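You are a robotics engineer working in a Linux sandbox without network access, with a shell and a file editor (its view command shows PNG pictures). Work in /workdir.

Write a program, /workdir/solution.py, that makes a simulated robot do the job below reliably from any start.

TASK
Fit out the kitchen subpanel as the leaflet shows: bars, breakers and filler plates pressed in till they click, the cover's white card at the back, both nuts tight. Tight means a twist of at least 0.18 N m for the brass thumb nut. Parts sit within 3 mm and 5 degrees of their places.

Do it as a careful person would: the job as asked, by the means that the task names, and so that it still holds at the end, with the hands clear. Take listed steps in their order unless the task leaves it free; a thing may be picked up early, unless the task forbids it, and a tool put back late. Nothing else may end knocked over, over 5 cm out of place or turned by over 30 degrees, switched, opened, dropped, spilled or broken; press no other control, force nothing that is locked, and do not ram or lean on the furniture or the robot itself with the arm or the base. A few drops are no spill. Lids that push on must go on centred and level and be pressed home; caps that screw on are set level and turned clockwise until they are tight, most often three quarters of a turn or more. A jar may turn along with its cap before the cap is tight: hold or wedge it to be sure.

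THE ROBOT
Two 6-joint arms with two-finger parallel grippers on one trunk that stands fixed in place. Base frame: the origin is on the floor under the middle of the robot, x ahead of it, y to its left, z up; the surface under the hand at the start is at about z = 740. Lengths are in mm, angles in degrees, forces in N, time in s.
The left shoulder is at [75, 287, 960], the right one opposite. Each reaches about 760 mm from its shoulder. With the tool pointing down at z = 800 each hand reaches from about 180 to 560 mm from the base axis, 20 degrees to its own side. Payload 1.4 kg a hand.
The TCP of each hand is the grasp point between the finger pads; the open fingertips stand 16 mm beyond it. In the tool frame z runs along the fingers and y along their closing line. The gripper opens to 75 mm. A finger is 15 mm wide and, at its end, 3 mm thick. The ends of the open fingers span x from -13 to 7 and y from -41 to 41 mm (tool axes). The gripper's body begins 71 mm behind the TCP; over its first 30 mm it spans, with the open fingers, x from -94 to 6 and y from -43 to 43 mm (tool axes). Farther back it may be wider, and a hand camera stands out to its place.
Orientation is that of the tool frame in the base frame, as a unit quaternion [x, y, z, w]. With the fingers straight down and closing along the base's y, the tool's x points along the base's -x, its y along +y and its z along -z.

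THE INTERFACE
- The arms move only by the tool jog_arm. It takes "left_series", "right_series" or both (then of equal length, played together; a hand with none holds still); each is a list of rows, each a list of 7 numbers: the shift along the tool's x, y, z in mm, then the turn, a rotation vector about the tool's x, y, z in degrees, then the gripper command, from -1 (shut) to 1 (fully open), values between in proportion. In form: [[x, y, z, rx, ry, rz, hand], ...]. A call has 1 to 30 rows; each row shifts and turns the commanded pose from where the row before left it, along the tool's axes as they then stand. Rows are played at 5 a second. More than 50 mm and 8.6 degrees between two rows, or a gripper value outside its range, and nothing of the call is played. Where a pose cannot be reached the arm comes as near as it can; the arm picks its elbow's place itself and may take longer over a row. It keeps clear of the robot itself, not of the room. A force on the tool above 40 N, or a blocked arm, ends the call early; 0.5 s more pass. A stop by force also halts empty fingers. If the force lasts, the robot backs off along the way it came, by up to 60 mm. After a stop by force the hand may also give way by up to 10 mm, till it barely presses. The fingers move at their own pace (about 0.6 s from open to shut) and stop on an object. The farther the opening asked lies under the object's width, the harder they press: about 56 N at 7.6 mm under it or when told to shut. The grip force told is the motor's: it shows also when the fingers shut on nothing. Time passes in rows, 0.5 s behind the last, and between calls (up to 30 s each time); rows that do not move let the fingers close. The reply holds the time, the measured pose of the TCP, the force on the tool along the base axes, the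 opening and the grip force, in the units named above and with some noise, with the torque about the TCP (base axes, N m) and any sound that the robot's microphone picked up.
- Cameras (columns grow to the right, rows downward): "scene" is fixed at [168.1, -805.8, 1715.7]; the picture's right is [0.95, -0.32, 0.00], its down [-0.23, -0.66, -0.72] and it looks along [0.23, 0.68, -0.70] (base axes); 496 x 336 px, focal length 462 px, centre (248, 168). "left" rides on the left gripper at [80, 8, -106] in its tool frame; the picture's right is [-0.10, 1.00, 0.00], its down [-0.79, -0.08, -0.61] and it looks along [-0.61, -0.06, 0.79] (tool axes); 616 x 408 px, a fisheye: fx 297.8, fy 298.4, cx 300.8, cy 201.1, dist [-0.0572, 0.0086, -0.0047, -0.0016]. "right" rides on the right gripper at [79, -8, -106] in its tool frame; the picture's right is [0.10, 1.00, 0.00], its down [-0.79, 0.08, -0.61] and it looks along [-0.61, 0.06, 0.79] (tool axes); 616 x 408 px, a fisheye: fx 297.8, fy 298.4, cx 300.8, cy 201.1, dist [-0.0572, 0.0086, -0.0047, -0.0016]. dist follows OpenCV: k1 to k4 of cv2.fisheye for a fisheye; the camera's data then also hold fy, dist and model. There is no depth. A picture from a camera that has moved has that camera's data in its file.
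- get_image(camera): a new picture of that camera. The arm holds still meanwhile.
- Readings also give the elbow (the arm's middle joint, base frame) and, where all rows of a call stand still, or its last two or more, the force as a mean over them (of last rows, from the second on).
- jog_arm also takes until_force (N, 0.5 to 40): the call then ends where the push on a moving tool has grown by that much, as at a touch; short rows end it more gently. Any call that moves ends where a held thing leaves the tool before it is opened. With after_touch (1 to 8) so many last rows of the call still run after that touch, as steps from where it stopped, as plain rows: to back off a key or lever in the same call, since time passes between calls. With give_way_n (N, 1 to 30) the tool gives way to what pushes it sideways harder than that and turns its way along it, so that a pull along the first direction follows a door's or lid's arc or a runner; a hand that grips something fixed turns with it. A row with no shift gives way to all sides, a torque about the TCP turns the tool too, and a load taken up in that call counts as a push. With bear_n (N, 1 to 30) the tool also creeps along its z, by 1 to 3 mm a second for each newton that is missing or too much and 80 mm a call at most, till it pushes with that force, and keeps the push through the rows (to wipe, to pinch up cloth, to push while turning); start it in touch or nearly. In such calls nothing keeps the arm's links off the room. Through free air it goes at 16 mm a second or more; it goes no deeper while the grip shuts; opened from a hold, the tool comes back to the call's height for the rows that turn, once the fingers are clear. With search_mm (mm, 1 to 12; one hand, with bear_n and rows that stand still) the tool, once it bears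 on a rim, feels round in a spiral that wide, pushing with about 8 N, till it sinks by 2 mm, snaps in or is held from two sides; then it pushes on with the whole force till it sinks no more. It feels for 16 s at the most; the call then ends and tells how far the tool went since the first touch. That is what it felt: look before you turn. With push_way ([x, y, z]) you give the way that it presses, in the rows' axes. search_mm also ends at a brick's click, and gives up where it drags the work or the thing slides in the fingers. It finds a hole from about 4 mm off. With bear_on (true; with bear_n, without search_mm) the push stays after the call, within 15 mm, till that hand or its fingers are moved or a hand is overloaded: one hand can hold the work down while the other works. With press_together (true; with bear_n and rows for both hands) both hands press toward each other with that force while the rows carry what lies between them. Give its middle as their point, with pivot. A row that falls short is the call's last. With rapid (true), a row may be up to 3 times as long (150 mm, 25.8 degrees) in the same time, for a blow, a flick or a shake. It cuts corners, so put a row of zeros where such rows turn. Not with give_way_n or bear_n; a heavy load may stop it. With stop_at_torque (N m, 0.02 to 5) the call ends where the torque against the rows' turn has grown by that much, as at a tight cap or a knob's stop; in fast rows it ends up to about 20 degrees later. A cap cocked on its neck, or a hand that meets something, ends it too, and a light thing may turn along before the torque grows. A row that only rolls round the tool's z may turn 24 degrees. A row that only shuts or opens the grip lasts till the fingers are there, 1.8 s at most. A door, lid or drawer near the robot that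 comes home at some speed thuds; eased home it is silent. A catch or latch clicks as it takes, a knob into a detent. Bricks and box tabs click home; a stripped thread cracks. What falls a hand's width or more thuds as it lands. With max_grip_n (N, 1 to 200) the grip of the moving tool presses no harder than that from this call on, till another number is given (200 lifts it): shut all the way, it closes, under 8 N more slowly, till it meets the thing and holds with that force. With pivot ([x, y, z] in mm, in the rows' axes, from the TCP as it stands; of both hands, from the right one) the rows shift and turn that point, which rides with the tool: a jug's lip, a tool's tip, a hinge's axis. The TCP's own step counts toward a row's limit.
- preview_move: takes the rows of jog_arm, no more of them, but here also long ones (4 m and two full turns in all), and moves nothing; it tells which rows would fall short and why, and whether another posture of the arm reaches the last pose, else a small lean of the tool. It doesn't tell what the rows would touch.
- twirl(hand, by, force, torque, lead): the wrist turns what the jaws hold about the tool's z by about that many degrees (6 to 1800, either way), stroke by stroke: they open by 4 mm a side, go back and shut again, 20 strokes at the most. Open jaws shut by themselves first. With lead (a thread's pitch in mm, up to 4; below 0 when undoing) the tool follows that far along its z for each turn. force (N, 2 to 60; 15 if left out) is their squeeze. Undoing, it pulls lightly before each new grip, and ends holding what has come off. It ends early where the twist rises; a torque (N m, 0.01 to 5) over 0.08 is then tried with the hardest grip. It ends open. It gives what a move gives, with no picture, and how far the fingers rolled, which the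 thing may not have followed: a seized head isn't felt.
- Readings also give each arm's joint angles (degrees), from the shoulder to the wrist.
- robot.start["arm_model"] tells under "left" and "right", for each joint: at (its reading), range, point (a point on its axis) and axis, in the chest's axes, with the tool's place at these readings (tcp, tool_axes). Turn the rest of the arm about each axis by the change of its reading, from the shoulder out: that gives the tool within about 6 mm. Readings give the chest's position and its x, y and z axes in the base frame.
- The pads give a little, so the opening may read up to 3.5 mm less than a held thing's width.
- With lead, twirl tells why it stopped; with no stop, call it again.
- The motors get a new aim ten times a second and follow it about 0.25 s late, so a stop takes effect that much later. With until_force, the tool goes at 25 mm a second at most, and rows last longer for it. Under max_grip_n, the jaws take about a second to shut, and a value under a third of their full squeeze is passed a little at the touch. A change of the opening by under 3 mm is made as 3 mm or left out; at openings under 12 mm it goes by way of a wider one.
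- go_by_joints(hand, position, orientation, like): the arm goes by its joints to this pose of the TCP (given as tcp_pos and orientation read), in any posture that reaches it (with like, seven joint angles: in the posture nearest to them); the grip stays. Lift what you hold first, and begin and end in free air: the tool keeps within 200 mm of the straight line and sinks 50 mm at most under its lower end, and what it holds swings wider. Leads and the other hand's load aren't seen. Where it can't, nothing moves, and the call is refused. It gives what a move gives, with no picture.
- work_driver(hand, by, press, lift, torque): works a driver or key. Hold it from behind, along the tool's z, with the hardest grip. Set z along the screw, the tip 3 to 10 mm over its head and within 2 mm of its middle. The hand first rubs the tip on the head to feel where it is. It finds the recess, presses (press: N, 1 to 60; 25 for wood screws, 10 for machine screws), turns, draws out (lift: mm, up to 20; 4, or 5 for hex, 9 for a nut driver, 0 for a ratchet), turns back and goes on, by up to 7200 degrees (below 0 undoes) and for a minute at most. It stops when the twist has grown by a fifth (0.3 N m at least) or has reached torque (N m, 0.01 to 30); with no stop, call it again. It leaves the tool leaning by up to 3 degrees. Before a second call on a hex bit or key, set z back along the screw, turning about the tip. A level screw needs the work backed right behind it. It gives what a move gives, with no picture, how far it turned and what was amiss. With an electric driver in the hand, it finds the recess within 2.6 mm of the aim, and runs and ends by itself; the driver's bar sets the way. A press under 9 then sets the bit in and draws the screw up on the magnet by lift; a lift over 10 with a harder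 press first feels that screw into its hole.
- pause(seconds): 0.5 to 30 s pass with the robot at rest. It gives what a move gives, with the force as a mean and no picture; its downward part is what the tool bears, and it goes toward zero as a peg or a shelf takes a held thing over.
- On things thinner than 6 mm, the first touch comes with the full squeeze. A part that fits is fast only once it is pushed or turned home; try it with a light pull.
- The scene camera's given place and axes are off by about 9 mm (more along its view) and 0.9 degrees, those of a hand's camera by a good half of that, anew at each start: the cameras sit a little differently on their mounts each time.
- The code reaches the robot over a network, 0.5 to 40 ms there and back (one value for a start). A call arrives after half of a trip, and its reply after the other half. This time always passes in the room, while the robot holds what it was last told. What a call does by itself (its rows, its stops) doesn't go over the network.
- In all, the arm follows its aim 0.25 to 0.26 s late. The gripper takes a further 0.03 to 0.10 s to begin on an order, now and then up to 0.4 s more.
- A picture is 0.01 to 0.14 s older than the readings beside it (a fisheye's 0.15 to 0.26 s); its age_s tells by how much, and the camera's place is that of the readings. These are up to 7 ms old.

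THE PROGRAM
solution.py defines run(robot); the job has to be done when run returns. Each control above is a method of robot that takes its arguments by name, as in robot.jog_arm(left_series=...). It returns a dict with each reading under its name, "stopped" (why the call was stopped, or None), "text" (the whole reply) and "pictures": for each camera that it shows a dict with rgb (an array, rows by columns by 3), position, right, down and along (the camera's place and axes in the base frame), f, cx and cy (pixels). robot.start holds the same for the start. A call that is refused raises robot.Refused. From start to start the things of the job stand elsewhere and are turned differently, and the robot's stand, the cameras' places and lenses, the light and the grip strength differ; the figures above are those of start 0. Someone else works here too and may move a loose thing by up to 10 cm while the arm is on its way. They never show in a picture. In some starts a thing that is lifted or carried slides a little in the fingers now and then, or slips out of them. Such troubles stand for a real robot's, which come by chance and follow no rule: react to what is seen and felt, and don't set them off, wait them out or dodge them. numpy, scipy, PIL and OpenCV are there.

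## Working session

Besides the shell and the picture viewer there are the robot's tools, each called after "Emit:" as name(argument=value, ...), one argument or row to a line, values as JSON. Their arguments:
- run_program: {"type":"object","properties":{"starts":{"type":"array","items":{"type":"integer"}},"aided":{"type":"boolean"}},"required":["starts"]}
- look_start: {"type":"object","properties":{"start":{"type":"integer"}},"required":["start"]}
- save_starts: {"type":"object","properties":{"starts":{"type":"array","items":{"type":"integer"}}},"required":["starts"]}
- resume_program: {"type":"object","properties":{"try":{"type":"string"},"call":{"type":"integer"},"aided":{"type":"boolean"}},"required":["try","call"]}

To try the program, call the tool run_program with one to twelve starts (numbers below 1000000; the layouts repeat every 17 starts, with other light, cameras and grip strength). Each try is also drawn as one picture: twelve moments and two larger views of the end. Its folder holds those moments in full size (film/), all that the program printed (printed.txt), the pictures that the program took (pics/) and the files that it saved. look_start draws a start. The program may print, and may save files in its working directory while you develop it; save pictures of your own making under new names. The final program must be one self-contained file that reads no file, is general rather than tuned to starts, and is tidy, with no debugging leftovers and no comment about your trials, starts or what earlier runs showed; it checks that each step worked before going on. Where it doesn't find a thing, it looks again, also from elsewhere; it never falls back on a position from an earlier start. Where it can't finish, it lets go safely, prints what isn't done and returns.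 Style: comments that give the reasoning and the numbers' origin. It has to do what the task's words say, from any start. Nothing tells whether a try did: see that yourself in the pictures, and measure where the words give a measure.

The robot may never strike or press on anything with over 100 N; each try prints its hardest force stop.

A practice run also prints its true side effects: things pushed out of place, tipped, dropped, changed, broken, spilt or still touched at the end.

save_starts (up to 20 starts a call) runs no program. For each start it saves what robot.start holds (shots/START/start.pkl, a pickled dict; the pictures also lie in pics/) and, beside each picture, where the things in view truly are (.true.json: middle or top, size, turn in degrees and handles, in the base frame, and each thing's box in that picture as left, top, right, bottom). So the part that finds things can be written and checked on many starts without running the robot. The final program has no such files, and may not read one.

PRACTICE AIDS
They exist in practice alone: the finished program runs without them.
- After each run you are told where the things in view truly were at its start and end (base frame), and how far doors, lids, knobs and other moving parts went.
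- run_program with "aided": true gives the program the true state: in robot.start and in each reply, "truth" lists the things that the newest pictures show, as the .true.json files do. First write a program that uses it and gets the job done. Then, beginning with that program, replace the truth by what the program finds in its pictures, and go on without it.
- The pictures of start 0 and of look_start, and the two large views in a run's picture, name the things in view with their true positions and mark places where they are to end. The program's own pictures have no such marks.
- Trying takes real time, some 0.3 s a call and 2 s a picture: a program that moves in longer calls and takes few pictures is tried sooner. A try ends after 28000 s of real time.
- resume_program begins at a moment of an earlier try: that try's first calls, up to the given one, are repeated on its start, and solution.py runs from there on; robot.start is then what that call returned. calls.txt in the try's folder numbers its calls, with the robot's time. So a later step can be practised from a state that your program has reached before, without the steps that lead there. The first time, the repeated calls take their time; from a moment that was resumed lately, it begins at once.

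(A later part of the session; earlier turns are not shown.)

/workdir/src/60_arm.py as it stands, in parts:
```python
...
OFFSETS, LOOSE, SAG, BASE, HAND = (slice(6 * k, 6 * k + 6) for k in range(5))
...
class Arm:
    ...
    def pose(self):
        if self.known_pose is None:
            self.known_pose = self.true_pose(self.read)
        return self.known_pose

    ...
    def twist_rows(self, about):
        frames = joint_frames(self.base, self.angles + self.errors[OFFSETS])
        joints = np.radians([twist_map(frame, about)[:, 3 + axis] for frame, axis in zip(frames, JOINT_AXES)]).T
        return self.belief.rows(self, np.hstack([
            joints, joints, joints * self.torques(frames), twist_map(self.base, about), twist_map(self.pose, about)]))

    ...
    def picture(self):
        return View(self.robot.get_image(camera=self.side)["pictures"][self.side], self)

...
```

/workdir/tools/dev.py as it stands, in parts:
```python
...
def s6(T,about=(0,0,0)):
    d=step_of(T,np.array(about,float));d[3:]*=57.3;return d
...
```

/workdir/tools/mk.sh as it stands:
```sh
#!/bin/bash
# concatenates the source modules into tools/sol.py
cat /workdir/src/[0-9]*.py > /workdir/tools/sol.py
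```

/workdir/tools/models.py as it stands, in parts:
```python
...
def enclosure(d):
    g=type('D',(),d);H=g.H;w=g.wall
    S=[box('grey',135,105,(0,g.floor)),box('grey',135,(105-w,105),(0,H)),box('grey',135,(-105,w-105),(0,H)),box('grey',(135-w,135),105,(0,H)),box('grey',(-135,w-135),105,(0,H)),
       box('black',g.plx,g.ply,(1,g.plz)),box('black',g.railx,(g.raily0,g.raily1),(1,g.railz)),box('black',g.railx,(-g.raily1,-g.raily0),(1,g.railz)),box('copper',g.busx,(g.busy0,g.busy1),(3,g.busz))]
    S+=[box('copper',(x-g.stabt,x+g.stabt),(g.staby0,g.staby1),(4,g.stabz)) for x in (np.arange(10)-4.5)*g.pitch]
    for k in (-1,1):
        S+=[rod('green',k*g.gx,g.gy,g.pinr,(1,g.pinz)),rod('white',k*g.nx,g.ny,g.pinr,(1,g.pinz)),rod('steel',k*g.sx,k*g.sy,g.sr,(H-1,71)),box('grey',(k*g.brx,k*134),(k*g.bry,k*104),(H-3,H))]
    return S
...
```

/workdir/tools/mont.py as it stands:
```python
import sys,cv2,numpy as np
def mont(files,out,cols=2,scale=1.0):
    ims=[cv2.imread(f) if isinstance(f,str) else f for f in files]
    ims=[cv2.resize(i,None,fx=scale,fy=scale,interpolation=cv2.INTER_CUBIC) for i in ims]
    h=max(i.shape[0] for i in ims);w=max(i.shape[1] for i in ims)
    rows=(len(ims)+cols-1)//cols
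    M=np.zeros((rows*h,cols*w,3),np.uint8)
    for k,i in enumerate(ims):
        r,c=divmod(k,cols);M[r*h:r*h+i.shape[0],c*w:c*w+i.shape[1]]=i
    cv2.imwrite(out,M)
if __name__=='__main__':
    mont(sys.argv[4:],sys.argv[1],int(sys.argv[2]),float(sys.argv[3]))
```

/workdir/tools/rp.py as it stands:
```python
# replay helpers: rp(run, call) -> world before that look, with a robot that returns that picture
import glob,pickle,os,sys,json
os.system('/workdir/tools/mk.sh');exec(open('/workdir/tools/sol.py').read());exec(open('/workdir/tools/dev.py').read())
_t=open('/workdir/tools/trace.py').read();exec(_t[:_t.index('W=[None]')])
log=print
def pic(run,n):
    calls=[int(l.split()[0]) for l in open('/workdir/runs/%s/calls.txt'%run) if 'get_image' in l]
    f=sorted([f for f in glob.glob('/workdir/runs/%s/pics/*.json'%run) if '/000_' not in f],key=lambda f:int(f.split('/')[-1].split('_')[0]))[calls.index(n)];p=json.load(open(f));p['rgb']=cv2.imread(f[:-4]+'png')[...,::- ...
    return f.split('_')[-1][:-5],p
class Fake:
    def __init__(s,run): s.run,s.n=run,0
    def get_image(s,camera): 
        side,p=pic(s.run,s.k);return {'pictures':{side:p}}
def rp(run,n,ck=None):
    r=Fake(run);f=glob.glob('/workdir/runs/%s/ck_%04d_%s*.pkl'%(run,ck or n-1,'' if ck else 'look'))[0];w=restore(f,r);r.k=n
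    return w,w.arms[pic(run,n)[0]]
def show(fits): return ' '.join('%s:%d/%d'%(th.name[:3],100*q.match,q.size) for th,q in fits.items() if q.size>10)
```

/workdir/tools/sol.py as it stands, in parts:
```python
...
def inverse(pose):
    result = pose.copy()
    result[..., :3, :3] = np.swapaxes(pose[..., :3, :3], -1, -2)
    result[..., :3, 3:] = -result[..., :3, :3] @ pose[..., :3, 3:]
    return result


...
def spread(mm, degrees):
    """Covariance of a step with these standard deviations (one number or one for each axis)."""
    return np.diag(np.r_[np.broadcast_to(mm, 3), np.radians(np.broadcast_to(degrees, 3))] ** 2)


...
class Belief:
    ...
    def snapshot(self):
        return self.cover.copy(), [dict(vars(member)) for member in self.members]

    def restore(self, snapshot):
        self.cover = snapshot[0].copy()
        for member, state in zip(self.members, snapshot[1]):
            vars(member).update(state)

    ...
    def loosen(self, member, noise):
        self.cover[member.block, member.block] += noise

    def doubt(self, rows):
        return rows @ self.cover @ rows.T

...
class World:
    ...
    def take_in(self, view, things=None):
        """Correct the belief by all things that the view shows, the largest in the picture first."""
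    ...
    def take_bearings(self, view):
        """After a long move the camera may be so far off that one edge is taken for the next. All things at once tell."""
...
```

```bash
cd /workdir; awk '/INSTALL cover/{f=1} /INSTALL filler/{f=0} f' runs/025_start1/log.txt | grep -v "turned\|choose" | cut -c1-190 | awk 'NR<32 || NR>60' | head -90; python3 tools/mont.py v/m.png 2 0.62 runs/025_start1/o0448.jpg runs/025_start1/o0699.jpg runs/025_start1/o070[04].jpg runs/025_start1/o0713.jpg 2>&1 | tail -1; ls runs/025_start1/o0[67]*.jpg | tr '\n' ' ' | sed 's#runs/025_start1/##g' | cut -c1-400
```

```text
INSTALL cover [400 t530 c133] 396MB
  plan 0.2s cover [400. 441. 752.] yaw-18 tilt0 left fam1 tilt0>0 skew0 FINAL
  take [400 t530 c134]
    look 404 l d2.2/0.3  
    look 406 l d1.2/0.1  
    down [ 0.3 -1.3 -0.7  0.1 -0.1  0.2] [ 0. -0.  0.]
    look 411 l d0.2/0.1 cov:73/470 hand[ 0.8 -0.4 -4.2 -0.1 -2.6  0.3]
  took True w20.4/21.2 [-0.7 -0.8 -0.5  2.5 -0.3 -0.3]
  plan 0.0s cover [410. 440. 841.] yaw-18 tilt3 left fam-1 tilt1>3 skew0 FINAL
  insert [411 t546 c136] tilt3
    look 414 l d1.6/0.4 cov:75/441 enc:40/23 blu:42/65 blu:35/40 neu:20/75 yel:48/63 bla:33/64 hand[ 0.2 -0.3 -2.3 -0.2 -0.9  0.1] rel[ 0.4 -0.7 49.4  0.9 -1.3  0.1] F[ 2.  0. -4.] TRUE[-0.1
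    look 416 l d1.0/0.2 cov:72/442 blu:46/71 blu:35/41 neu:22/64 red:44/31 red:47/36 bla:23/67 hand[ 0.1 -0.2 -0.2 -0.  -0.   0. ] rel[ 0.3  0.1 37.7  0.5 -0.6 -0.1] F[ 0. -0. -4.] TRUE[-0.1
    look 418 l d0.8/0.2 cov:71/454 blu:40/44 neu:17/29 red:38/30 red:43/36 bla:38/70 hand[ 0.2  0.3 -0.2  0.  -0.1 -0.1] rel[-0.7  0.8 26.5  0.   0.1  0.2] F[-1.  0. -4.] TRUE[-1.   0.1 25.5
    look 420 l d1.4/0.1 cov:71/455 gre:49/40 blu:40/46 neu:17/26 red:35/31 red:41/36 bla:37/71 hand[-0.2  0.3  0.2 -0.   0.1  0. ] rel[-0.5  0.6 24.9  0.2  0.2  0.1] F[-8.  4. -5.] TRUE[ 0. 
    look 422 l d0.9/0.2 cov:73/445 blu:41/43 red:46/24 hand[-0.  -0.2  0.1  0.1 -0.  -0.1] rel[ 1.3 -0.2 18.2 -0.4 -0.2 -0.1] F[-2.  1. -4.] TRUE[ 0.9 -1.1 17.5] 0.0/0
    look 425 l d1.1/0.2 cov:72/454 blu:45/49 neu:17/31 red:37/29 red:40/36 bla:37/70 hand[ 0.1 -0.1 -0.3 -0.1 -0.1 -0. ] rel[ 0.6 -0.1 28.7  0.  -0.3  0.3] F[ 1. -1. -4.] TRUE[-0.1 -1.  28.5
    look 427 l d0.4/0.1 cov:71/455 blu:46/50 neu:14/26 red:37/31 red:41/37 bla:38/71 hand[-0.  -0.2  0.2 -0.   0.1  0.1] rel[ 0.4 -0.3 25.9 -0.1 -0.2  0.1] F[-1.  1. -4.] TRUE[-0.1 -1.  25.5
    bear 5 [ 4. -0. -2.] False
    look 429 l d1.5/0.2 cov:76/415 hand[ 0.   0.7  1.5  0.2  0.6 -0.3] rel[-0.3 -1.   0.5 -0.2  0.   0.1] F[ 4. -0. -2.] TRUE[-1.1 -0.9 -0.5] 0.0/0
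    look 434 l d1.1/0.1 enc:51/17 
INSTALL nut [434 t579 c148] 457MB
  plan 1.0s nut [560.   7. 748.] yaw-11 tilt2 right fam2 tilt29>30 skew0 FINAL
  take [434 t579 c150]
    look 437 r d2.0/0.3 enc:46/27 
    look 439 r d1.0/0.2  
    down [ 1.2 -0.1  0.3  0.1  0.5 -0.1] [-2. -1. -0.]
    look 444 r d0.9/0.1 enc:61/53 nut:46/40 hand[-1.4 -0.6  0.9  0.5 -0.6  0. ]
  took True w24.8/25.2 [-0.4  0.2 -1.8 -0.1 -1.2  0. ]
  plan 1.2s nut [558.   3. 849.] yaw-11 tilt0 right fam-1 tilt29>29 skew0 FINAL
  insert [444 t595 c153] tilt29
    look 446 r d0.9/0.2 enc:61/18 nut:56/39 hand[-0.7 -0.4  0.7 -0.3  0.8 -0. ] rel[ 0.7  1.  55.6  0.2  0.6  0.6] F[1. 1. 1.] TRUE[ 1.7  0.7 54. ] 22.0/2
    look 547 l d0.9/0.1 cov:45/200 enc:74/58 bla:6/15 
    look 552 l d0.7/0.1 cov:44/201 enc:71/60 bla:8/17 
    look 557 l d1.1/0.1 cov:46/202 enc:74/60 bla:12/17 
    look 562 l d1.0/0.1 cov:46/201 enc:72/61 bla:8/15 nut:48/42 
    look 568 l d1.1/0.2 cov:45/199 enc:70/65 bla:7/15 nut:48/43 
    look 573 l d0.9/0.1 cov:46/202 enc:71/65 bla:7/15 nut:49/42 
    look 578 l d0.8/0.1 cov:46/202 enc:71/62 bla:7/15 
      ! 581 stopped in row 22 (left hand): the torque grew by the amount asked; the commanded pose is now the measured one 
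    look 583 l d0.8/0.2 cov:44/341 enc:72/42 red:12/25 red:9/33 yel:17/41 blu:6/63 gre:8/26 blu:11/39 nut:47/42 
      ! 587 stopped in row 3 (left hand): the torque grew by the amount asked; the commanded pose is now the measured one 
    look 589 l d0.6/0.1 bla:14/30 red:21/18 red:15/30 yel:25/33 blu:11/30 
INSTALL nut [589 t975 c264] 467MB
  plan 1.2s nut [ 514. -313.  757.] yaw-19 tilt1 right fam8 tilt1>0 skew0 FINAL
  take [589 t975 c265]
    look 593 r d2.1/0.4  
    look 595 r d1.2/0.2 lea:32/73 
    down [-0.3  1.   0.7 -0.1 -0.   0.1] [0. 0. 0.]
    look 601 r d0.6/0.1 nut:65/33 hand[ 0.2 -0.   2.  -0.9 -0.2  0. ]
  took True w24.8/25.2 [ 0.3 -0.2 -2.7 -0.2  0.9 -0. ]
  plan 1.1s nut [ 511. -311.  854.] yaw-21 tilt2 right fam-1 tilt1>1 skew0 FINAL
  insert [601 t992 c268] tilt1
    look 603 r d1.7/0.3 enc:57/37 blu:9/67 gre:12/38 blu:11/48 yel:12/71 red:15/34 red:16/34 bla:13/51 nut:54/35 hand[ 0.2 -0.5  0.7  0.1  0.1 -0. ] rel[-0.7  1.7 54.   0.3  0.6 -0. ] F[-1. 
    look 605 r d1.3/0.2 enc:61/46 blu:9/68 gre:12/38 blu:11/47 yel:13/72 red:15/38 red:16/33 bla:20/21 nut:44/35 hand[ 0.  -0.   0.1  0.1  0.1 -0. ] rel[-0.2 -0.3 34.6  0.4  0.7 -0.1] F[-1. 
    look 607 r d0.7/0.2 cov:49/357 enc:56/38 blu:8/70 gre:11/38 blu:11/44 yel:15/69 red:15/36 red:27/16 nut:49/36 hand[-0.1 -0.  -0.1  0.  -0.1 -0. ] rel[-0.3 -1.7 25.1 -0.2 -0.2  0.2] F[-0.
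    look 609 r d0.8/0.1 enc:67/41 blu:9/70 gre:11/39 blu:13/40 yel:11/64 red:16/32 nut:47/37 hand[ 0.1 -0.1  0.2 -0.3 -0.1  0. ] rel[-0.1 -0.9 20.7 -0.3 -0.2  0.2] F[-1. -0. -0.] TRUE[-224.3
    look 611 r d0.3/0.0 enc:60/41 blu:9/71 gre:11/40 blu:13/40 yel:12/64 red:17/30 nut:49/34 hand[-0.1  0.2  0.   0.7  0.2  0. ] rel[ 0.1 -0.5 17.5  0.3 -0.   0.1] F[ 0. -0. -0.] TRUE[-224.4
    bear 5 [-0.  0.  4.] False
    look 613 r d1.2/0.1 cov:45/327 enc:60/27 blu:9/70 gre:12/38 blu:12/50 yel:15/45 red:20/18 nut:46/33 hand[-0.1 -0.4  0.1 -0.5 -0.1 -0. ] rel[ 0.3 -0.1  6.8 -0.2 -0.1  0. ] F[-0.  0.  4.] 
    look 618 r d1.0/0.2 enc:64/34 blu:10/66 gre:12/38 blu:10/48 yel:11/72 red:14/35 red:16/35 bla:14/45 nut:49/41 
  stroke right 28 tilt0 z20.3
    look 620 r d0.8/0.3 enc:5/17 blu:14/52 gre:15/49 blu:13/53 nut:47/40 
    look 622 r d0.6/0.0 enc:11/17 blu:14/51 gre:14/54 blu:12/55 nut:47/37 
    down [ 0.1 -0.7 -0.5 -0.  -0.  -0.1] [-0.  0.  1.]
    look 628 r d0.6/0.2 cov:47/338 enc:61/37 blu:8/70 gre:11/39 blu:13/45 yel:15/47 red:20/18 
    look 633 r d0.6/0.2 cov:46/328 enc:61/31 blu:9/69 gre:11/39 blu:11/47 yel:17/45 red:20/18 
    look 638 r d0.5/0.1 cov:46/331 enc:56/30 blu:9/70 gre:12/40 blu:12/47 yel:13/52 red:19/21 
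    look 643 r d0.6/0.1 cov:46/325 enc:61/30 blu:9/71 gre:11/40 blu:12/47 yel:14/47 red:20/18 
    look 648 r d0.9/0.2 cov:46/328 enc:64/34 blu:9/70 gre:11/40 blu:12/47 yel:16/47 red:19/18 
    look 653 r d0.7/0.2 cov:45/325 enc:54/39 blu:9/70 gre:11/39 blu:11/47 yel:15/43 red:20/16 nut:48/41 
    look 658 r d0.8/0.2 cov:46/327 enc:57/34 blu:9/70 gre:12/40 blu:12/47 yel:16/50 red:17/20 nut:48/42 
    look 663 r d0.4/0.1 cov:45/319 enc:60/33 blu:9/70 gre:13/37 blu:11/51 yel:18/42 red:19/17 
    look 669 r d0.5/0.0 cov:46/321 enc:59/35 blu:9/70 gre:12/38 blu:12/51 yel:17/40 red:19/16 nut:46/42 
    look 674 r d0.4/0.2 cov:47/319 enc:58/36 blu:9/70 gre:12/38 blu:11/50 yel:16/39 red:19/16 nut:47/42 
      ! 678 stopped in row 23 (right hand): the torque grew by the amount asked; the commanded pose is now the measured one 
    look 680 r d1.1/0.3 enc:60/47 nut:42/42 
      ! 683 stopped in row 3 (right hand): the torque grew by the amount asked; the commanded pose is now the measured one 
    look 685 r d0.2/0.2 enc:9/16 blu:13/58 gre:14/56 blu:13/53 nut:36/40 
      ! 688 stopped in row 3 (right hand): the torque grew by the amount asked; the commanded pose is now the measured one 
    look 690 r d0.4/0.1 enc:9/15 blu:13/61 gre:14/56 blu:13/51 nut:38/40 
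      ! 693 stopped in row 3 (right hand): the torque grew by the amount asked; the commanded pose is now the measured one 
    look 695 r d0.4/0.2 blu:13/60 gre:14/52 blu:12/47 nut:37/41 
      ! 699 stopped in row 3 (right hand): the torque grew by the amount asked; the commanded pose is now the measured one 
    look 701 r d0.4/0.1 enc:9/17 blu:13/63 gre:14/56 blu:12/52 nut:35/42 

o0601.jpg o0603.jpg o0605.jpg o0607.jpg o0609.jpg o0611.jpg o0613.jpg o0618.jpg o0620.jpg o0622.jpg o0628.jpg o0633.jpg o0638.jpg o0643.jpg o0648.jpg o0653.jpg o0658.jpg o0663.jpg o0669.jpg o0674.jpg o0680.jpg o0685.jpg o0690.jpg o0695.jpg o0701.jpg o0704.jpg o0706.jpg o0711.jpg o0713.jpg o0715.jpg o0717.jpg o0719.jpg o0721.jpg o0725.jpg o0727.jpg o0729.jpg o0733.jpg o0735.jpg o0737.jpg o0740.jpg 
```

```bash
cd /workdir; awk '/INSTALL nut/{f=1} /INSTALL filler/{f=0} f' runs/025_start1/log.txt | grep -v "turned\|choose" | cut -c1-170 | sed -n 12,34p; cat tools/mont.py; python3 tools/mont.py v/m.png 2 0.62 runs/025_start1/o0448.jpg runs/025_start1/o0434.jpg runs/025_start1/o0589.jpg runs/025_start1/o0713.jpg
```

```text
    look 448 r d0.9/0.2 enc:20/36 nut:65/38 hand[-0.4 -0.6  0.1 -0.2  0.6  0. ] rel[ 0.8 -1.1 33.1  0.   0.9  0. ] F[ 1.  0. -0.] TRUE[ 1.6 -1.3 32. ] 22.0/1
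 SETBACK [448 t601 c155] the enclosure isn't where it was
 RECOVER [448 t601 c155] ['enclosure']
    look 451 r d0.5/0.0 nut:65/42 hand[ 0.5  0.4 -0.2 -0.6 -0.4  0. ]
    look 453 r d0.3/0.0 nut:60/39 hand[-0.  -0.1 -0.5  0.7 -1.  -0. ]
    look 455 r d0.9/0.1 nut:62/39 hand[-0.6 -0.3  0.7  0.3  0.6 -0. ]
 SURVEY [455 t608 c173]
 surveyed [498 t735 c238] ['enclosure'] [(array([-0.1, -0.1, -0.2, -1. ,  1.9, -0.1]), array([ 0.1, -0.7])), (array([ 0.7,  0.6,  0.8, -2.3, -1.4,  4.9]), array([-0.1, -1
 SETBACK [498 t735 c238] the enclosure isn't found
 RECOVER [498 t735 c238] ['enclosure']
    look 501 r d0.1/0.1 nut:65/42 hand[ 0.5  0.5 -0.3  0.1 -0.1 -0. ]
    look 503 r d0.6/0.2 nut:64/39 hand[ 0.  -0.2 -0.1 -0.4 -0.6  0. ]
    look 505 r d1.2/0.2 nut:68/39 hand[-0.1  0.1 -0.   0.4  0.4 -0. ]
  plan 0.9s nut [ 256. -468. 1002.] yaw-74 tilt29 right fam-1 tilt0>29 skew0 FINAL
  insert [505 t762 c251] tilt29
    look 507 r d0.3/0.1 enc:42/15 nut:65/39 hand[ 0.2 -0.1 -0.2  0.  -0.5  0. ] rel[-1.6  3.8 54.6  0.4 -0.1  0.6] F[-1. -2. -0.] TRUE[220.5 162.4  53. ] 81.0/2
    look 509 r d1.2/0.1 enc:51/15 bla:1/42 nut:69/38 hand[-0.2  0.1  0.2 -0.3  0.4 -0. ] rel[-3.  -1.9 22.3 -1.   1.2 -0.1] F[2. 4. 0.] TRUE[221.1 156.4  21. ] 81.0/3
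    look 511 r d0.5/0.1 enc:56/17 bla:0/28 nut:69/39 hand[ 0.2 -0.1  0.1 -0.1  0.3  0. ] rel[ 0.9  0.2 26.1 -0.1 -0.1 -0.2] F[1. 2. 0.] TRUE[224.3 159.2  25. ] 81.0/1
    look 513 r d0.7/0.2 enc:50/17 bla:0/38 nut:66/39 hand[-0.2  0.1 -0.1  0.  -0.3 -0. ] rel[-0.2 -0.5 20.7 -0.  -0.2 -0.2] F[ 3.  2. -0.] TRUE[223.2 158.3  19. ] 81.0/1
    bear 5 [4. 3. 5.] False
    look 515 r d0.6/0.1 bla:2/51 nut:66/39 hand[-0.1 -0.3 -0.3  0.1 -0.1  0. ] rel[ 0.8  1.   6.6  0.6 -1.2 -0.2] F[4. 3. 5.] TRUE[224.4 160.2   5. ] 80.0/0
    look 520 r d1.1/0.1  
  stroke left 28 tilt0 z20.3
import sys,cv2,numpy as np
def mont(files,out,cols=2,scale=1.0):
    ims=[cv2.imread(f) if isinstance(f,str) else f for f in files]
    ims=[cv2.resize(i,None,fx=scale,fy=scale,interpolation=cv2.INTER_CUBIC) for i in ims]
    h=max(i.shape[0] for i in ims);w=max(i.shape[1] for i in ims)
    rows=(len(ims)+cols-1)//cols
    M=np.zeros((rows*h,cols*w,3),np.uint8)
    for k,i in enumerate(ims):
        r,c=divmod(k,cols);M[r*h:r*h+i.shape[0],c*w:c*w+i.shape[1]]=i
    cv2.imwrite(out,M)
if __name__=='__main__':
    mont(sys.argv[4:],sys.argv[1],int(sys.argv[2]),float(sys.argv[3]))
```

View /workdir/v/m.png

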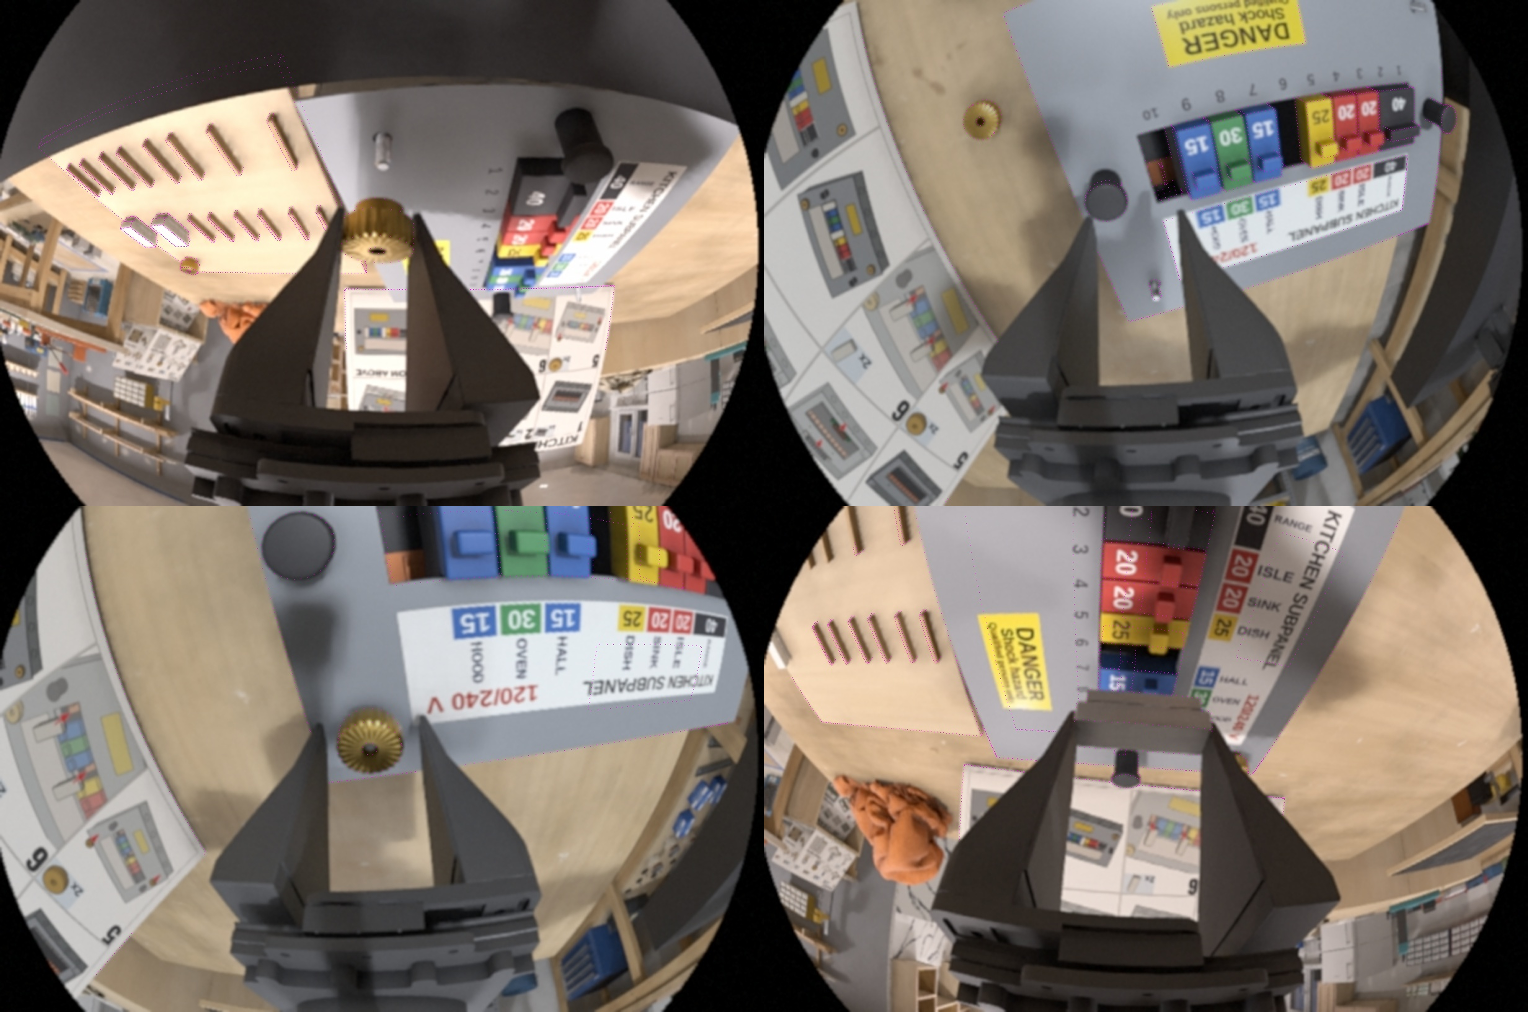

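```bash
cd /workdir; L=runs/025_start5/log.txt; grep -n "look 3[3-9] \|look 40 " $L | cut -c1-170; awk '/INSTALL nut/{f=1} f' $L | head -14 | cut -c1-170;  python3 tools/mont.py v/m.png 2 0.62 runs/025_start5/o0033.jpg runs/025_start5/o0457.jpg runs/025_start5/o0459.jpg runs/025_start5/o0466.jpg || ls runs/025_start5/o04[56]*
```

```text
22:    look 33 l d9.2/1.2 car:15/177 neu:25/92 red:13/186 gre:13/157 bla:28/123 yel:12/151 blu:21/143 gro:31/133 red:20/135 bl 
26:    look 36 r d1.2/0.1 car:40/228 enc:74/245 
27:    look 38 r d0.8/0.2 enc:77/218 
28:    look 40 r d1.8/0.1 enc:76/140 
INSTALL nut [455 t640 c162] 470MB
  plan 0.8s nut [528. -23. 748.] yaw-141 tilt3 left fam3 tilt9>10 skew0 FINAL
  take [455 t640 c163]
    follow carrier
    look 457 l d3.2/0.7 lea:34/127 cov:15/408 enc:15/51 blu:34/66 gre:23/34 blu:19/41 yel:17/37 bla:5/21 nut:3/26 
    follow carrier
    look 459 l d5.2/0.8 enc:77/43 
 SETBACK [463 t652 c165] the hand didn't get down
  plan 0.9s nut [530. -23. 748.] yaw-140 tilt0 left fam5 tilt30>30 skew0 FINAL
  take [463 t652 c166]
    look 466 l d0.8/0.2 enc:26/15 nut:20/42 
    reconsider True nut [530. -23. 748.] yaw-140 tilt0 by 0/0
  took False w39.5/25.2 False
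 RECOVER [466 t660 c167] ['nut']
```

View /workdir/v/m.png

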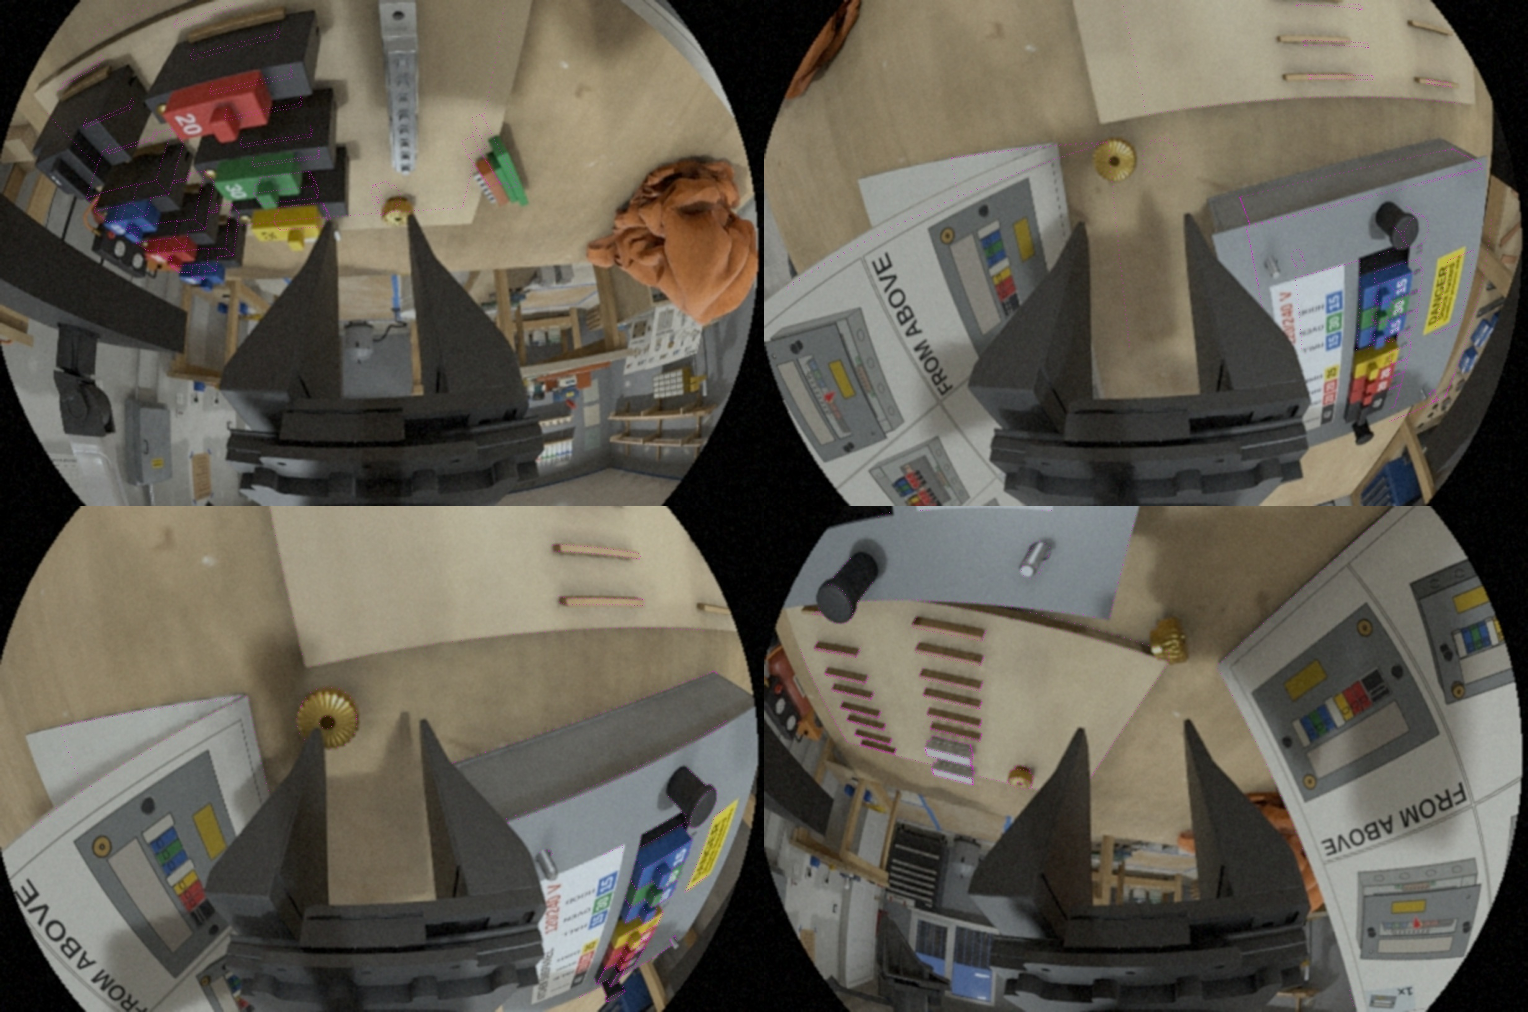

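```bash
cd /workdir; cat > tools/t30.py <<'EOF'
exec(open('/workdir/tools/rp.py').read())
run=sys.argv[1]
for n in map(int,sys.argv[2:]):
    w,arm=rp(run,n);r0=arm.read.copy();p0=arm.pose.copy()
    v=arm.picture();print(n,arm.side,'angles',v.angles,'moved since reply',s6(inverse(r0)@v.read),'age',pic(run,n)[1].get('age_s'))
    about=v.pose[:3,3];rows=w.enclosure.twist_rows(about)-arm.twist_rows(about);D=w.belief.doubt(rows);print(' doubt',np.sqrt(np.diag(D))*[1,1,1,57,57,57])
    c0=v.pose.copy();snap=w.belief.snapshot()
    w.take_bearings(v);print(' bearings',s6(inverse(c0)@v.pose));print('  ',show(w.take_in(v)));print(' after',s6(inverse(c0)@v.pose))
    for sc in(1,2):
        w.belief.restore(snap);C=np.zeros((30,30));C[HAND,HAND]=spread(4*sc,1.5*sc);w.belief.loosen(arm,C);w.take_bearings(v);print(' wide',s6(inverse(c0)@v.pose));print('  ',show(w.take_in(v)));print(' after cam',s6(inverse(c0)@v.pose),'tool',s6(inverse(p0)@arm.pose))
EOF
python3 tools/t30.py 025_start5 33 457 459; grep -n "^3[1-3] \|^45[5-9] " runs/025_start5/calls.txt | cut -c1-200
```

```text
33 left angles [-42.3  69.4 -68.2 -26.4 -22.2 -43. ] moved since reply [ 0.6 -1.4 -0.4  0.1  0.1 -0.1] age 0.201
 doubt [1.3 1.4 1.7 0.2 0.3 0.2]
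 bearings [-1.8 -7.4  0.7  0.9 -0.4 -0.7]
   car:15/177 neu:25/92 red:13/186 gre:13/157 bla:28/123 yel:12/151 blu:21/143 gro:31/133 red:20/135 blu:31/138 fil:11/36 nut:13/44
 after [-1.3 -6.5  0.7  0.7 -0.4 -0.6]
 wide [-8.1 -7.2 -4.3  1.9 -0.6  0.5]
   car:57/175 neu:55/110 red:74/171 gre:64/155 bla:72/150 yel:65/141 blu:63/139 gro:65/140 red:63/116 blu:76/114 fil:63/20 nut:32/38
 after cam [ -7.7 -16.6  -1.3   1.3  -0.8  -1.6] tool [17.9 -9.6 10.5  1.6  1.6 -0.9]
 wide [ -6.5 -14.8  -1.5   1.4  -1.1  -1.1]
   car:61/162 neu:55/109 red:74/171 gre:63/155 bla:72/150 yel:66/140 blu:63/139 gro:65/140 red:63/116 blu:76/114 fil:62/21 nut:30/39
 after cam [ -7.7 -16.8  -1.3   1.3  -0.8  -1.6] tool [18.  -9.5 10.5  1.6  1.6 -0.9]
457 left angles [-27.9  69.6 -69.5 -12.7  -6.6 112.6] moved since reply [-0.2  0.5  0.7 -0.1 -0.1  0. ] age 0.217
 doubt [0.9 0.8 1.2 0.2 0.2 0.2]
 bearings [ 0.9  0.   1.5 -0.2  0.4  0.2]
   lea:34/127 car:10/164 cov:15/408 enc:15/51 blu:34/66 gre:23/34 blu:19/41 yel:17/37 red:4/10 red:2/10 bla:5/21 nut:3/26
 after [ 0.8  0.   1.4 -0.2  0.4  0.2]
 wide [ 8.  -2.   1.5 -1.7  1.4  1.7]
   lea:44/146 car:52/157 cov:21/404 enc:9/56 blu:22/66 gre:16/34 blu:15/43 yel:10/38 bla:22/19 nut:17/27
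 after cam [11.7  4.1 -0.1 -0.3  0.7  1.9] tool [-5.  13.3 -2.3 -1.7 -0.5  1.1]
 wide [ 15.5 -11.3  24.4  -1.4   3.7   2.4]
   lea:69/62 car:72/145 cov:82/371 enc:68/63 blu:77/67 gre:72/33 blu:70/35 yel:72/18 nut:62/31
 after cam [ 13.9 -11.4  24.9  -1.4   4.2   2.6] tool [-11.2  23.2  24.9  -4.8  -2.   -0.5]
459 left angles [-27.4  76.6 -59.8 -19.3  -9.3 112.6] moved since reply [-0.2  0.7  0.  -0.  -0.  -0.1] age 0.203
 doubt [0.8 0.7 1.2 0.2 0.2 0.2]
 bearings [-0.7  0.8 -2.3  0.2 -0.3 -0.2]
   car:22/106 lea:61/52 cov:65/283 enc:77/43 blu:76/64 gre:66/31 blu:69/38 yel:65/37 red:57/25 red:56/28 bla:70/55 nut:55/37
 after [-0.4  2.  -4.9  0.4 -0.6 -0.3]
 wide [-0.3  1.5 -4.4  0.3 -0.6 -0.3]
   car:25/108 lea:61/52 cov:66/281 enc:76/40 blu:77/63 gre:67/31 blu:71/37 yel:65/37 red:59/25 red:60/29 bla:70/55 nut:56/37
 after cam [ 0.9  2.1 -5.8  0.4 -0.9 -0.4] tool [ 2.6 -0.5 -5.4  0.9  0.4  0.2]
 wide [ 0.5  1.5 -5.2  0.3 -0.9 -0.3]
   car:24/108 lea:61/52 cov:66/281 enc:76/37 blu:77/63 gre:66/31 blu:73/37 yel:66/37 red:56/25 red:58/29 bla:72/55 nut:55/38
 after cam [ 1.4  2.1 -6.3  0.3 -1.1 -0.4] tool [ 2.8 -0.3 -5.8  1.1  0.4  0.2]
31:31 80.0 s jog_arm
32:32 84.6 s jog_arm
33:33 84.7 s get_image
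455:455 640.2 s get_image
456:456 645.1 s jog_arm
457:457 645.1 s get_image
458:458 647.8 s jog_arm
459:459 647.8 s get_image
```

```bash
cd /workdir; L=runs/025_start5/log.txt; awk '/insert \[252/{f=1} /INSTALL blue/{f=0} f' $L | sed 's/ hand\[[^]]*\]//; s/ [a-z][a-z][a-z]:[0-9]*\/[0-9]*//g' | cut -c1-150; echo; L=runs/025_start1/log.txt;  awk '/insert \[246/{f=1} /INSTALL yel/{f=0} f' $L | sed 's/ hand\[[^]]*\]//; s/ [a-z][a-z][a-z]:[0-9]*\/[0-9]*//g' | cut -c1-150; awk '/insert \[352/{f=1} /INSTALL cov/{f=0} f' $L | sed 's/ hand\[[^]]*\]//; s/ [a-z][a-z][a-z]:[0-9]*\/[0-9]*//g' | cut -c1-150; awk '/insert \[117/{f=1} /INSTALL bla/{f=0} f' $L | sed 's/ hand\[[^]]*\]//; s/ [a-z][a-z][a-z]:[0-9]*\/[0-9]*//g' | cut -c1-150;
```

```text
  insert [252 t379 c104] tilt30
    look 254 r d1.0/0.3 rel[  5.3   2.9 106.4   0.6  -0.9   0.3] F[-4. -4. -2.] TRUE[  5.    3.7 105. ] 1.0/0
    look 256 r d0.8/0.2 rel[ 7.3  0.5 67.  -0.3 -1.  -0.2] F[2. 2. 0.] TRUE[ 7.7  1.3 66. ] 0.0/1
    look 259 r d1.3/0.2 rel[ 2.7  0.8 30.9  0.3  0.8 -0.1] F[ 4.  4. -1.] TRUE[ 3.6  0.9 29. ] 1.0/2
    look 261 r d2.1/0.2 rel[ 1.3  0.8 19.4 -0.  -0.1 -0.2] F[-0.  0. -1.] TRUE[ 1.6  1.2 19. ] 0.0/1
    look 263 r d0.1/0.0 rel[-0.9 -0.2 18.5 -0.2  0.1 -0.2] F[-1. -0. -0.] TRUE[-0.5  0.5 18. ] 0.0/1
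    look 265 r d0.5/0.1 rel[ 0.  -0.9 13.   0.1  0.1 -0. ] F[ 1. -0. -1.] TRUE[ 0.3 -0.7 12. ] 1.0/1
    look 268 r d0.6/0.1 rel[-0.5 -0.8 23.5 -0.1 -0.1  0.4] F[-0. -1. -2.] TRUE[ 0.3 -0.7 23. ] 1.0/1
    look 270 r d1.0/0.1 rel[-0.6  0.3 21.   0.3  0.2  0.2] F[-3. -3. -1.] TRUE[-0.5  0.5 20. ] 1.0/1
    bear 5 [-0. -1.  4.] False
    look 272 r d1.1/0.2 rel[-1.1  2.3  5.9  0.3  0.5 -0.1] F[-0. -1.  4.] TRUE[-0.3  2.4  5. ] 0.0/1
    bear 26 [ -7. -12.  20.] False
    look 277 r d1.3/0.2 rel[ 3.1 -0.2  9.5  0.  -2.2  0.1] F[ 1. -1. -3.] TRUE[ 3.4 -0.1  9. ] 1.0/2
    look 279 r d0.8/0.3 rel[-1.   0.7 20.6  0.8 -0.3  0.1] F[ 1.  1. -1.] TRUE[-0.4  1.4 20. ] 1.0/1
    look 281 r d0.7/0.1 rel[-1.3  0.5 19.4  0.4 -0.   0. ] F[-2. -1.  1.] TRUE[-0.5  0.5 19. ] 1.0/1
    look 284 r d0.6/0.1 rel[ 0.8 -0.5 21.3 -0.4  0.1 -0.4] F[-0. -1. -2.] TRUE[ 1.4  0.2 20. ] 1.0/1
    look 286 r d1.6/0.2 rel[-0.4  1.  21.7  0.1  0.3  0.1] F[-0. -1. -1.] TRUE[ 0.6  1.3 21. ] 1.0/1
    look 288 r d1.1/0.2 rel[-0.7  3.1 18.7  0.8  0.5  0.1] F[-0. -0. -1.] TRUE[-0.1  3.4 18. ] 1.0/1
    look 291 r d1.4/0.2 rel[-0.2  1.7 24.8  0.1  0.1 -0.1] F[-0.  0. -1.] TRUE[ 0.7  2.3 24. ] 1.0/1
    look 293 r d0.9/0.1 rel[ 0.6 -0.6 17.   0.1 -0.1 -0. ] F[-2. -0. -2.] TRUE[ 1.4  0.2 16. ] 1.0/1
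    bear 5 [-1. -2.  3.] False
    look 295 r d1.2/0.2 rel[-1.2  0.8  4.3  0.1  0.5 -0.2] F[-1. -2.  3.] TRUE[-0.4  1.4  4. ] 1.0/1
      ! 296 stopped in row 11 (right hand): the force on the tool passed its limit at 54 N (the readings are from after the stop); the commanded pose 
 SETBACK [296 t427 c115] stopped in row 11 (right hand): the force on the tool passed its limit at 54 N (the readings are from after the stop); the co
  plan 0.0s yellow breaker [354. 149. 781.] yaw-83 tilt0 right fam-1 tilt33>32 skew0 FINAL
  insert [296 t427 c115] tilt32
      ! 297  heard: pop
    look 299 r d1.1/0.4 rel[  0.6  -1.7 102.3   0.1  -0.    0.3] F[ 0.  1. -1.] TRUE[ -0.8  -1.5 101. ] 1.0/1
    look 301 r d0.4/0.1 rel[ 3.1 -0.3 72.6  0.  -0.2  0. ] F[0. 1. 0.] TRUE[ 2.4  0.  72. ] 1.0/1
    look 304 r d1.4/0.1 rel[ 3.   2.3 34.5  0.4  0.9 -0.1] F[-1. -2. -1.] TRUE[ 2.7  2.  33. ] 1.0/1
    look 306 r d2.4/0.3 rel[ 3.1  0.8 20.4 -0.  -0.  -0.4] F[ 0.  0. -1.] TRUE[ 2.6  1.  19. ] 1.0/1
    look 308 r d0.9/0.2 rel[ 0.2 -1.2 15.9 -0.2 -0.1  0. ] F[-1. -2. -1.] TRUE[ 0.3 -0.7 15. ] 1.0/1
    look 310 r d0.5/0.2 rel[-0.7 -0.1 14.  -0.3  0.1 -0. ] F[-0. -1. -1.] TRUE[-0.7 -0.5 13. ] 1.0/1
    bear 5 [ 1. -1.  4.] False
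    look 312 r d1.1/0.1 rel[-1.   0.5  1.6 -0.2  0.4 -0.1] F[ 1. -1.  4.] TRUE[-0.5  0.5  1. ] 1.0/1
    bear 26 [ -6. -13.  21.] False
    look 317 r d1.0/0.1 rel[ 1.3 -1.7 17.2 -0.2 -2.   0.3] F[ 0.  1. -1.] TRUE[ 1.2 -1.8 16. ] 1.0/2
    look 319 r d0.7/0.3 rel[-0.4 -0.6 18.1  0.6 -0.6  0.3] F[-3. -3. -2.] TRUE[-0.7 -0.5 17. ] 1.0/1
    bear 5 [-2. -2.  2.] False
    look 321 r d1.2/0.2 rel[-1.2  1.2  4.7  0.7 -0.2 -0.1] F[-2. -2.  2.] TRUE[-0.4  1.4  4. ] 1.0/1
      ! 322  heard: snap
    bear 30 [-10. -17.  23.] True
    look 327 r d1.5/0.2 

  insert [246 t340 c101] tilt0
    look 248 r d2.2/0.4 rel[  7.2   2.1 107.    0.7  -1.2  -0.5] F[-5. -6. -3.] TRUE[  7.5   1.1 106. ] -1.0/1
    look 250 r d1.3/0.1 rel[ 4.4 -1.2 72.7 -0.2 -0.   0.3] F[ 0.  1. -0.] TRUE[ 4.4 -1.7 72. ] 0.0/0
    look 253 r d0.5/0.1 rel[ 4.5  0.8 23.7  0.1 -0.3 -0.1] F[-0. -0.  0.] TRUE[ 4.5  0.3 23. ] 0.0/0
    look 255 r d1.0/0.1 rel[ 0.1 -1.7 17.  -0.4  0.3 -0. ] F[2. 1. 0.] TRUE[-0.7 -2.4 17. ] 0.0/1
    look 257 r d0.9/0.2 rel[ 0.  -0.4 15.9  0.1  0.1 -0. ] F[ 0.  0. -2.] TRUE[-0.6 -0.4 15. ] 0.0/1
    bear 5 [2. 2. 2.] False
    look 259 r d0.6/0.0 rel[ 0.3  0.5  1.3  0.4 -0.   0. ] F[2. 2. 2.] TRUE[0.5 0.5 1. ] 0.0/0
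      ! 260  heard: snap
    bear 26 [ 3. -0. 20.] True
      ! 262 stopped in row 1 (right hand): the force on the tool passed its limit at 40 N (the readings are from after the stop); the commanded pose i
 SETBACK [262 t362 c104] stopped in row 1 (right hand): the force on the tool passed its limit at 40 N (the readings are from after the stop); the com
  insert [352 t478 c123] tilt20
    look 354 r d0.4/0.1 rel[  4.6  -0.  102.1  -0.3   0.1  -0.3] F[-1. -1. -2.] TRUE[  3.6  -0.6 101. ] 0.0/0
    look 356 r d0.7/0.1 rel[ 3.  -1.1 67.  -0.5  0.3  0.4] F[ 1.  2. -1.] TRUE[ 2.5 -1.6 67. ] 0.0/1
    look 358 r d0.5/0.1 rel[ 4.8  0.8 31.3  0.4 -0.2  0.9] F[-1. -1. -0.] TRUE[ 3.6  0.4 31. ] 0.0/1
    look 360 r d2.0/0.2 rel[ 1.  -1.8 19.8  0.   0.2 -0.1] F[ 0.  0. -0.] TRUE[ 0.5 -1.5 19. ] -1.0/0
    look 362 r d0.6/0.1 rel[ 1.   0.1 19.3  0.2 -0.2  0. ] F[ 5.  4. -0.] TRUE[-0.4 -0.4 17. ] -1.0/1
    look 364 r d0.8/0.1 rel[ 0.8  0.5 12.6  0.8 -0.9 -0.7] F[ 1.  1. -0.] TRUE[-0.4  0.6 12. ] -1.0/1
    look 367 r d0.4/0.0 rel[ 0.8  0.4 25.7 -0.6  0.2  0.5] F[ 5.  4. -1.] TRUE[-0.4  0.6 24. ] 0.0/0
    look 369 r d0.8/0.1 rel[ 0.6  0.5 13.1  0.3 -0.4 -0.1] F[ 1.  2. -1.] TRUE[-0.4  0.6 13. ] 0.0/0
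    bear 5 [2. 0. 4.] False
    look 371 r d0.9/0.1 rel[ 0.6  0.3  1.3  0.1 -0.4 -0.6] F[2. 0. 4.] TRUE[-0.4  0.6  1. ] -1.0/0
    bear 26 [-2. -3. 20.] False
    look 376 r d0.6/0.1 rel[ 1.7  1.1 19.   0.   1.3  0.4] F[ 0. -1. -2.] TRUE[ 0.7  1.5 18. ] 0.0/2
    look 378 r d1.2/0.2 rel[ 1.5 -0.4 16.6  0.3 -0.  -0.2] F[ 2.  1. -2.] TRUE[ 0.6 -0.5 16. ] -1.0/1
    look 380 r d0.8/0.1 rel[ 1.3 -0.4 14.3  0.2 -1.2 -0.4] F[ 2. -0. -0.] TRUE[ 0.6 -0.5 14. ] -1.0/1
    look 383 r d0.8/0.1 rel[ 1.2  0.3 25.1 -0.3  1.1  0.3] F[-2. -5. -1.] TRUE[ 0.6  0.5 24. ] 0.0/1
    look 385 r d0.5/0.0 rel[ 1.2 -1.3 13.3  0.4 -1.4 -0.1] F[ 3.  2. -1.] TRUE[-0.5 -1.4 13. ] -1.0/1
    look 387 r d0.4/0.1 rel[ 1.4 -1.  13.  -0.3 -0.1  0. ] F[ 0. -2. -2.] TRUE[ 0.5 -1.5 12. ] -1.0/1
    look 390 r d0.4/0.1 rel[ 1.4  0.5 25.4 -0.3  0.8  0.4] F[ 3.  2. -2.] TRUE[ 0.6  0.5 25. ] -1.0/1
    look 392 r d1.1/0.2 rel[ 1.3 -0.3 19.8  0.5 -0.7  0.1] F[-2. -3. -1.] TRUE[-0.4 -0.4 19. ] -1.0/1
    bear 5 [3. 0. 5.] False
    look 394 r d0.6/0.1 rel[ 1.   0.7  4.2  1.  -1.6 -0.8] F[3. 0. 5.] TRUE[-0.4  0.6  3. ] -1.0/1
      ! 395  heard: snap
    bear 30 [-2. -5. 22.] True
    look 400 r d0.9/0.2 
  insert [117 t190 c71] tilt1
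    look 119 r d1.9/0.4 rel[ -1.5   0.1 107.6   0.1  -0.5   0. ] F[-2. -0. -0.] TRUE[ -0.5  -1.1 107. ] 0.0/1
    look 121 r d0.6/0.0 rel[ 1.5  1.1 33.2  0.  -0.2  0.2] F[-0.  1.  0.] TRUE[ 2.6  0.8 32. ] 0.0/1
    look 123 r d0.8/0.1 rel[ 0.6  0.  19.6 -0.2  1.8 -0. ] F[ 0.  0. -0.] TRUE[ 0.5 -0.1 18. ] 0.0/1
    look 125 r d0.9/0.2 rel[-2.4 -3.3 10.5 -0.1  1.1 -0.4] F[ 2.  1. -1.] TRUE[-2.7 -4.   9. ] 0.0/0
    look 127 r d1.4/0.2 rel[ 0.3 -0.7 12.3  0.  -1.5 -0.4] F[-0. -1. -1.] TRUE[ 1.5 -0.2 12. ] 0.0/1
    look 130 r d0.7/0.1 rel[ 2.1  1.5 26.7  0.2  1.9  0.4] F[ 3.  2. -1.] TRUE[ 2.6  1.8 24. ] 0.0/1
    look 132 r d0.8/0.2 rel[-1.  -2.3  9.5 -0.1  0.4 -0.5] F[ 0.  1. -1.] TRUE[-0.6 -2.1  8. ] 0.0/0
    look 134 r d0.6/0.1 rel[-0.5  0.8 12.6 -0.1 -1.3  0. ] F[ 4.  4. -1.] TRUE[ 0.6  0.9 12. ] 0.0/1
    bear 5 [ 0. -2.  4.] False
    look 136 r d0.4/0.0 rel[ 0.8  2.   8.7  0.1 -2.1 -0.2] F[ 0. -2.  4.] TRUE[1.6 1.8 9. ] 0.0/1
    look 140 r d1.5/0.3 rel[ 0.8  2.8 25.2  0.6 -0.4  0.5] F[-2. -1. -1.] TRUE[ 1.7  2.8 25. ] 0.0/1
    look 142 r d1.2/0.2 rel[ 1.8  1.8 19.2  0.4 -0.6  0.2] F[-0.  0.  0.] TRUE[ 2.6  1.8 19. ] 0.0/1
    look 144 r d1.0/0.1 rel[-0.6 -0.7  9.9 -0.5 -0.3 -0.1] F[-1. -1. -0.] TRUE[-0.5 -1.1 10. ] 0.0/1
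    look 147 r d0.5/0.0 rel[ 1.4  0.1 27.8  0.3  2.7  0.1] F[-0. -0.  0.] TRUE[ 1.5 -0.2 26. ] 0.0/2
    look 149 r d1.8/0.3 rel[ 0.9 -2.6  8.8  0.1 -1.8 -0.2] F[ 2.  0. -1.] TRUE[ 1.4 -3.2  9. ] -1.0/0
    look 151 r d1.2/0.1 rel[ 2.6  2.3 19.2  0.5 -0.5 -0.1] F[-2. -1.  0.] TRUE[ 3.6  1.7 19. ] 0.0/1
    look 154 r d0.5/0.1 rel[ 0.6  0.9 22.5  0.2 -0.2 -0. ] F[1. 1. 1.] TRUE[ 1.6  0.8 22. ] 0.0/1
    look 156 r d0.8/0.1 rel[ 1.5  1.5 19.2  0.5 -0.4 -0.1] F[-4. -2. -0.] TRUE[ 2.6  1.8 19. ] 0.0/1
    look 158 r d1.4/0.2 rel[ 0.4  0.  12.2 -0.2 -0.9 -0.2] F[-1. -1. -1.] TRUE[ 0.5 -0.1 13. ] 0.0/1
    bear 5 [-0. -1.  4.] False
    look 160 r d0.9/0.1 rel[ 0.5  0.4  3.3 -0.3  1.4 -0.2] F[-0. -1.  4.] TRUE[ 0.5 -0.1  2. ] 0.0/1
      ! 161  heard: snap
    bear 30 [-4. -6. 25.] True
    look 166 r d0.9/0.2 
```

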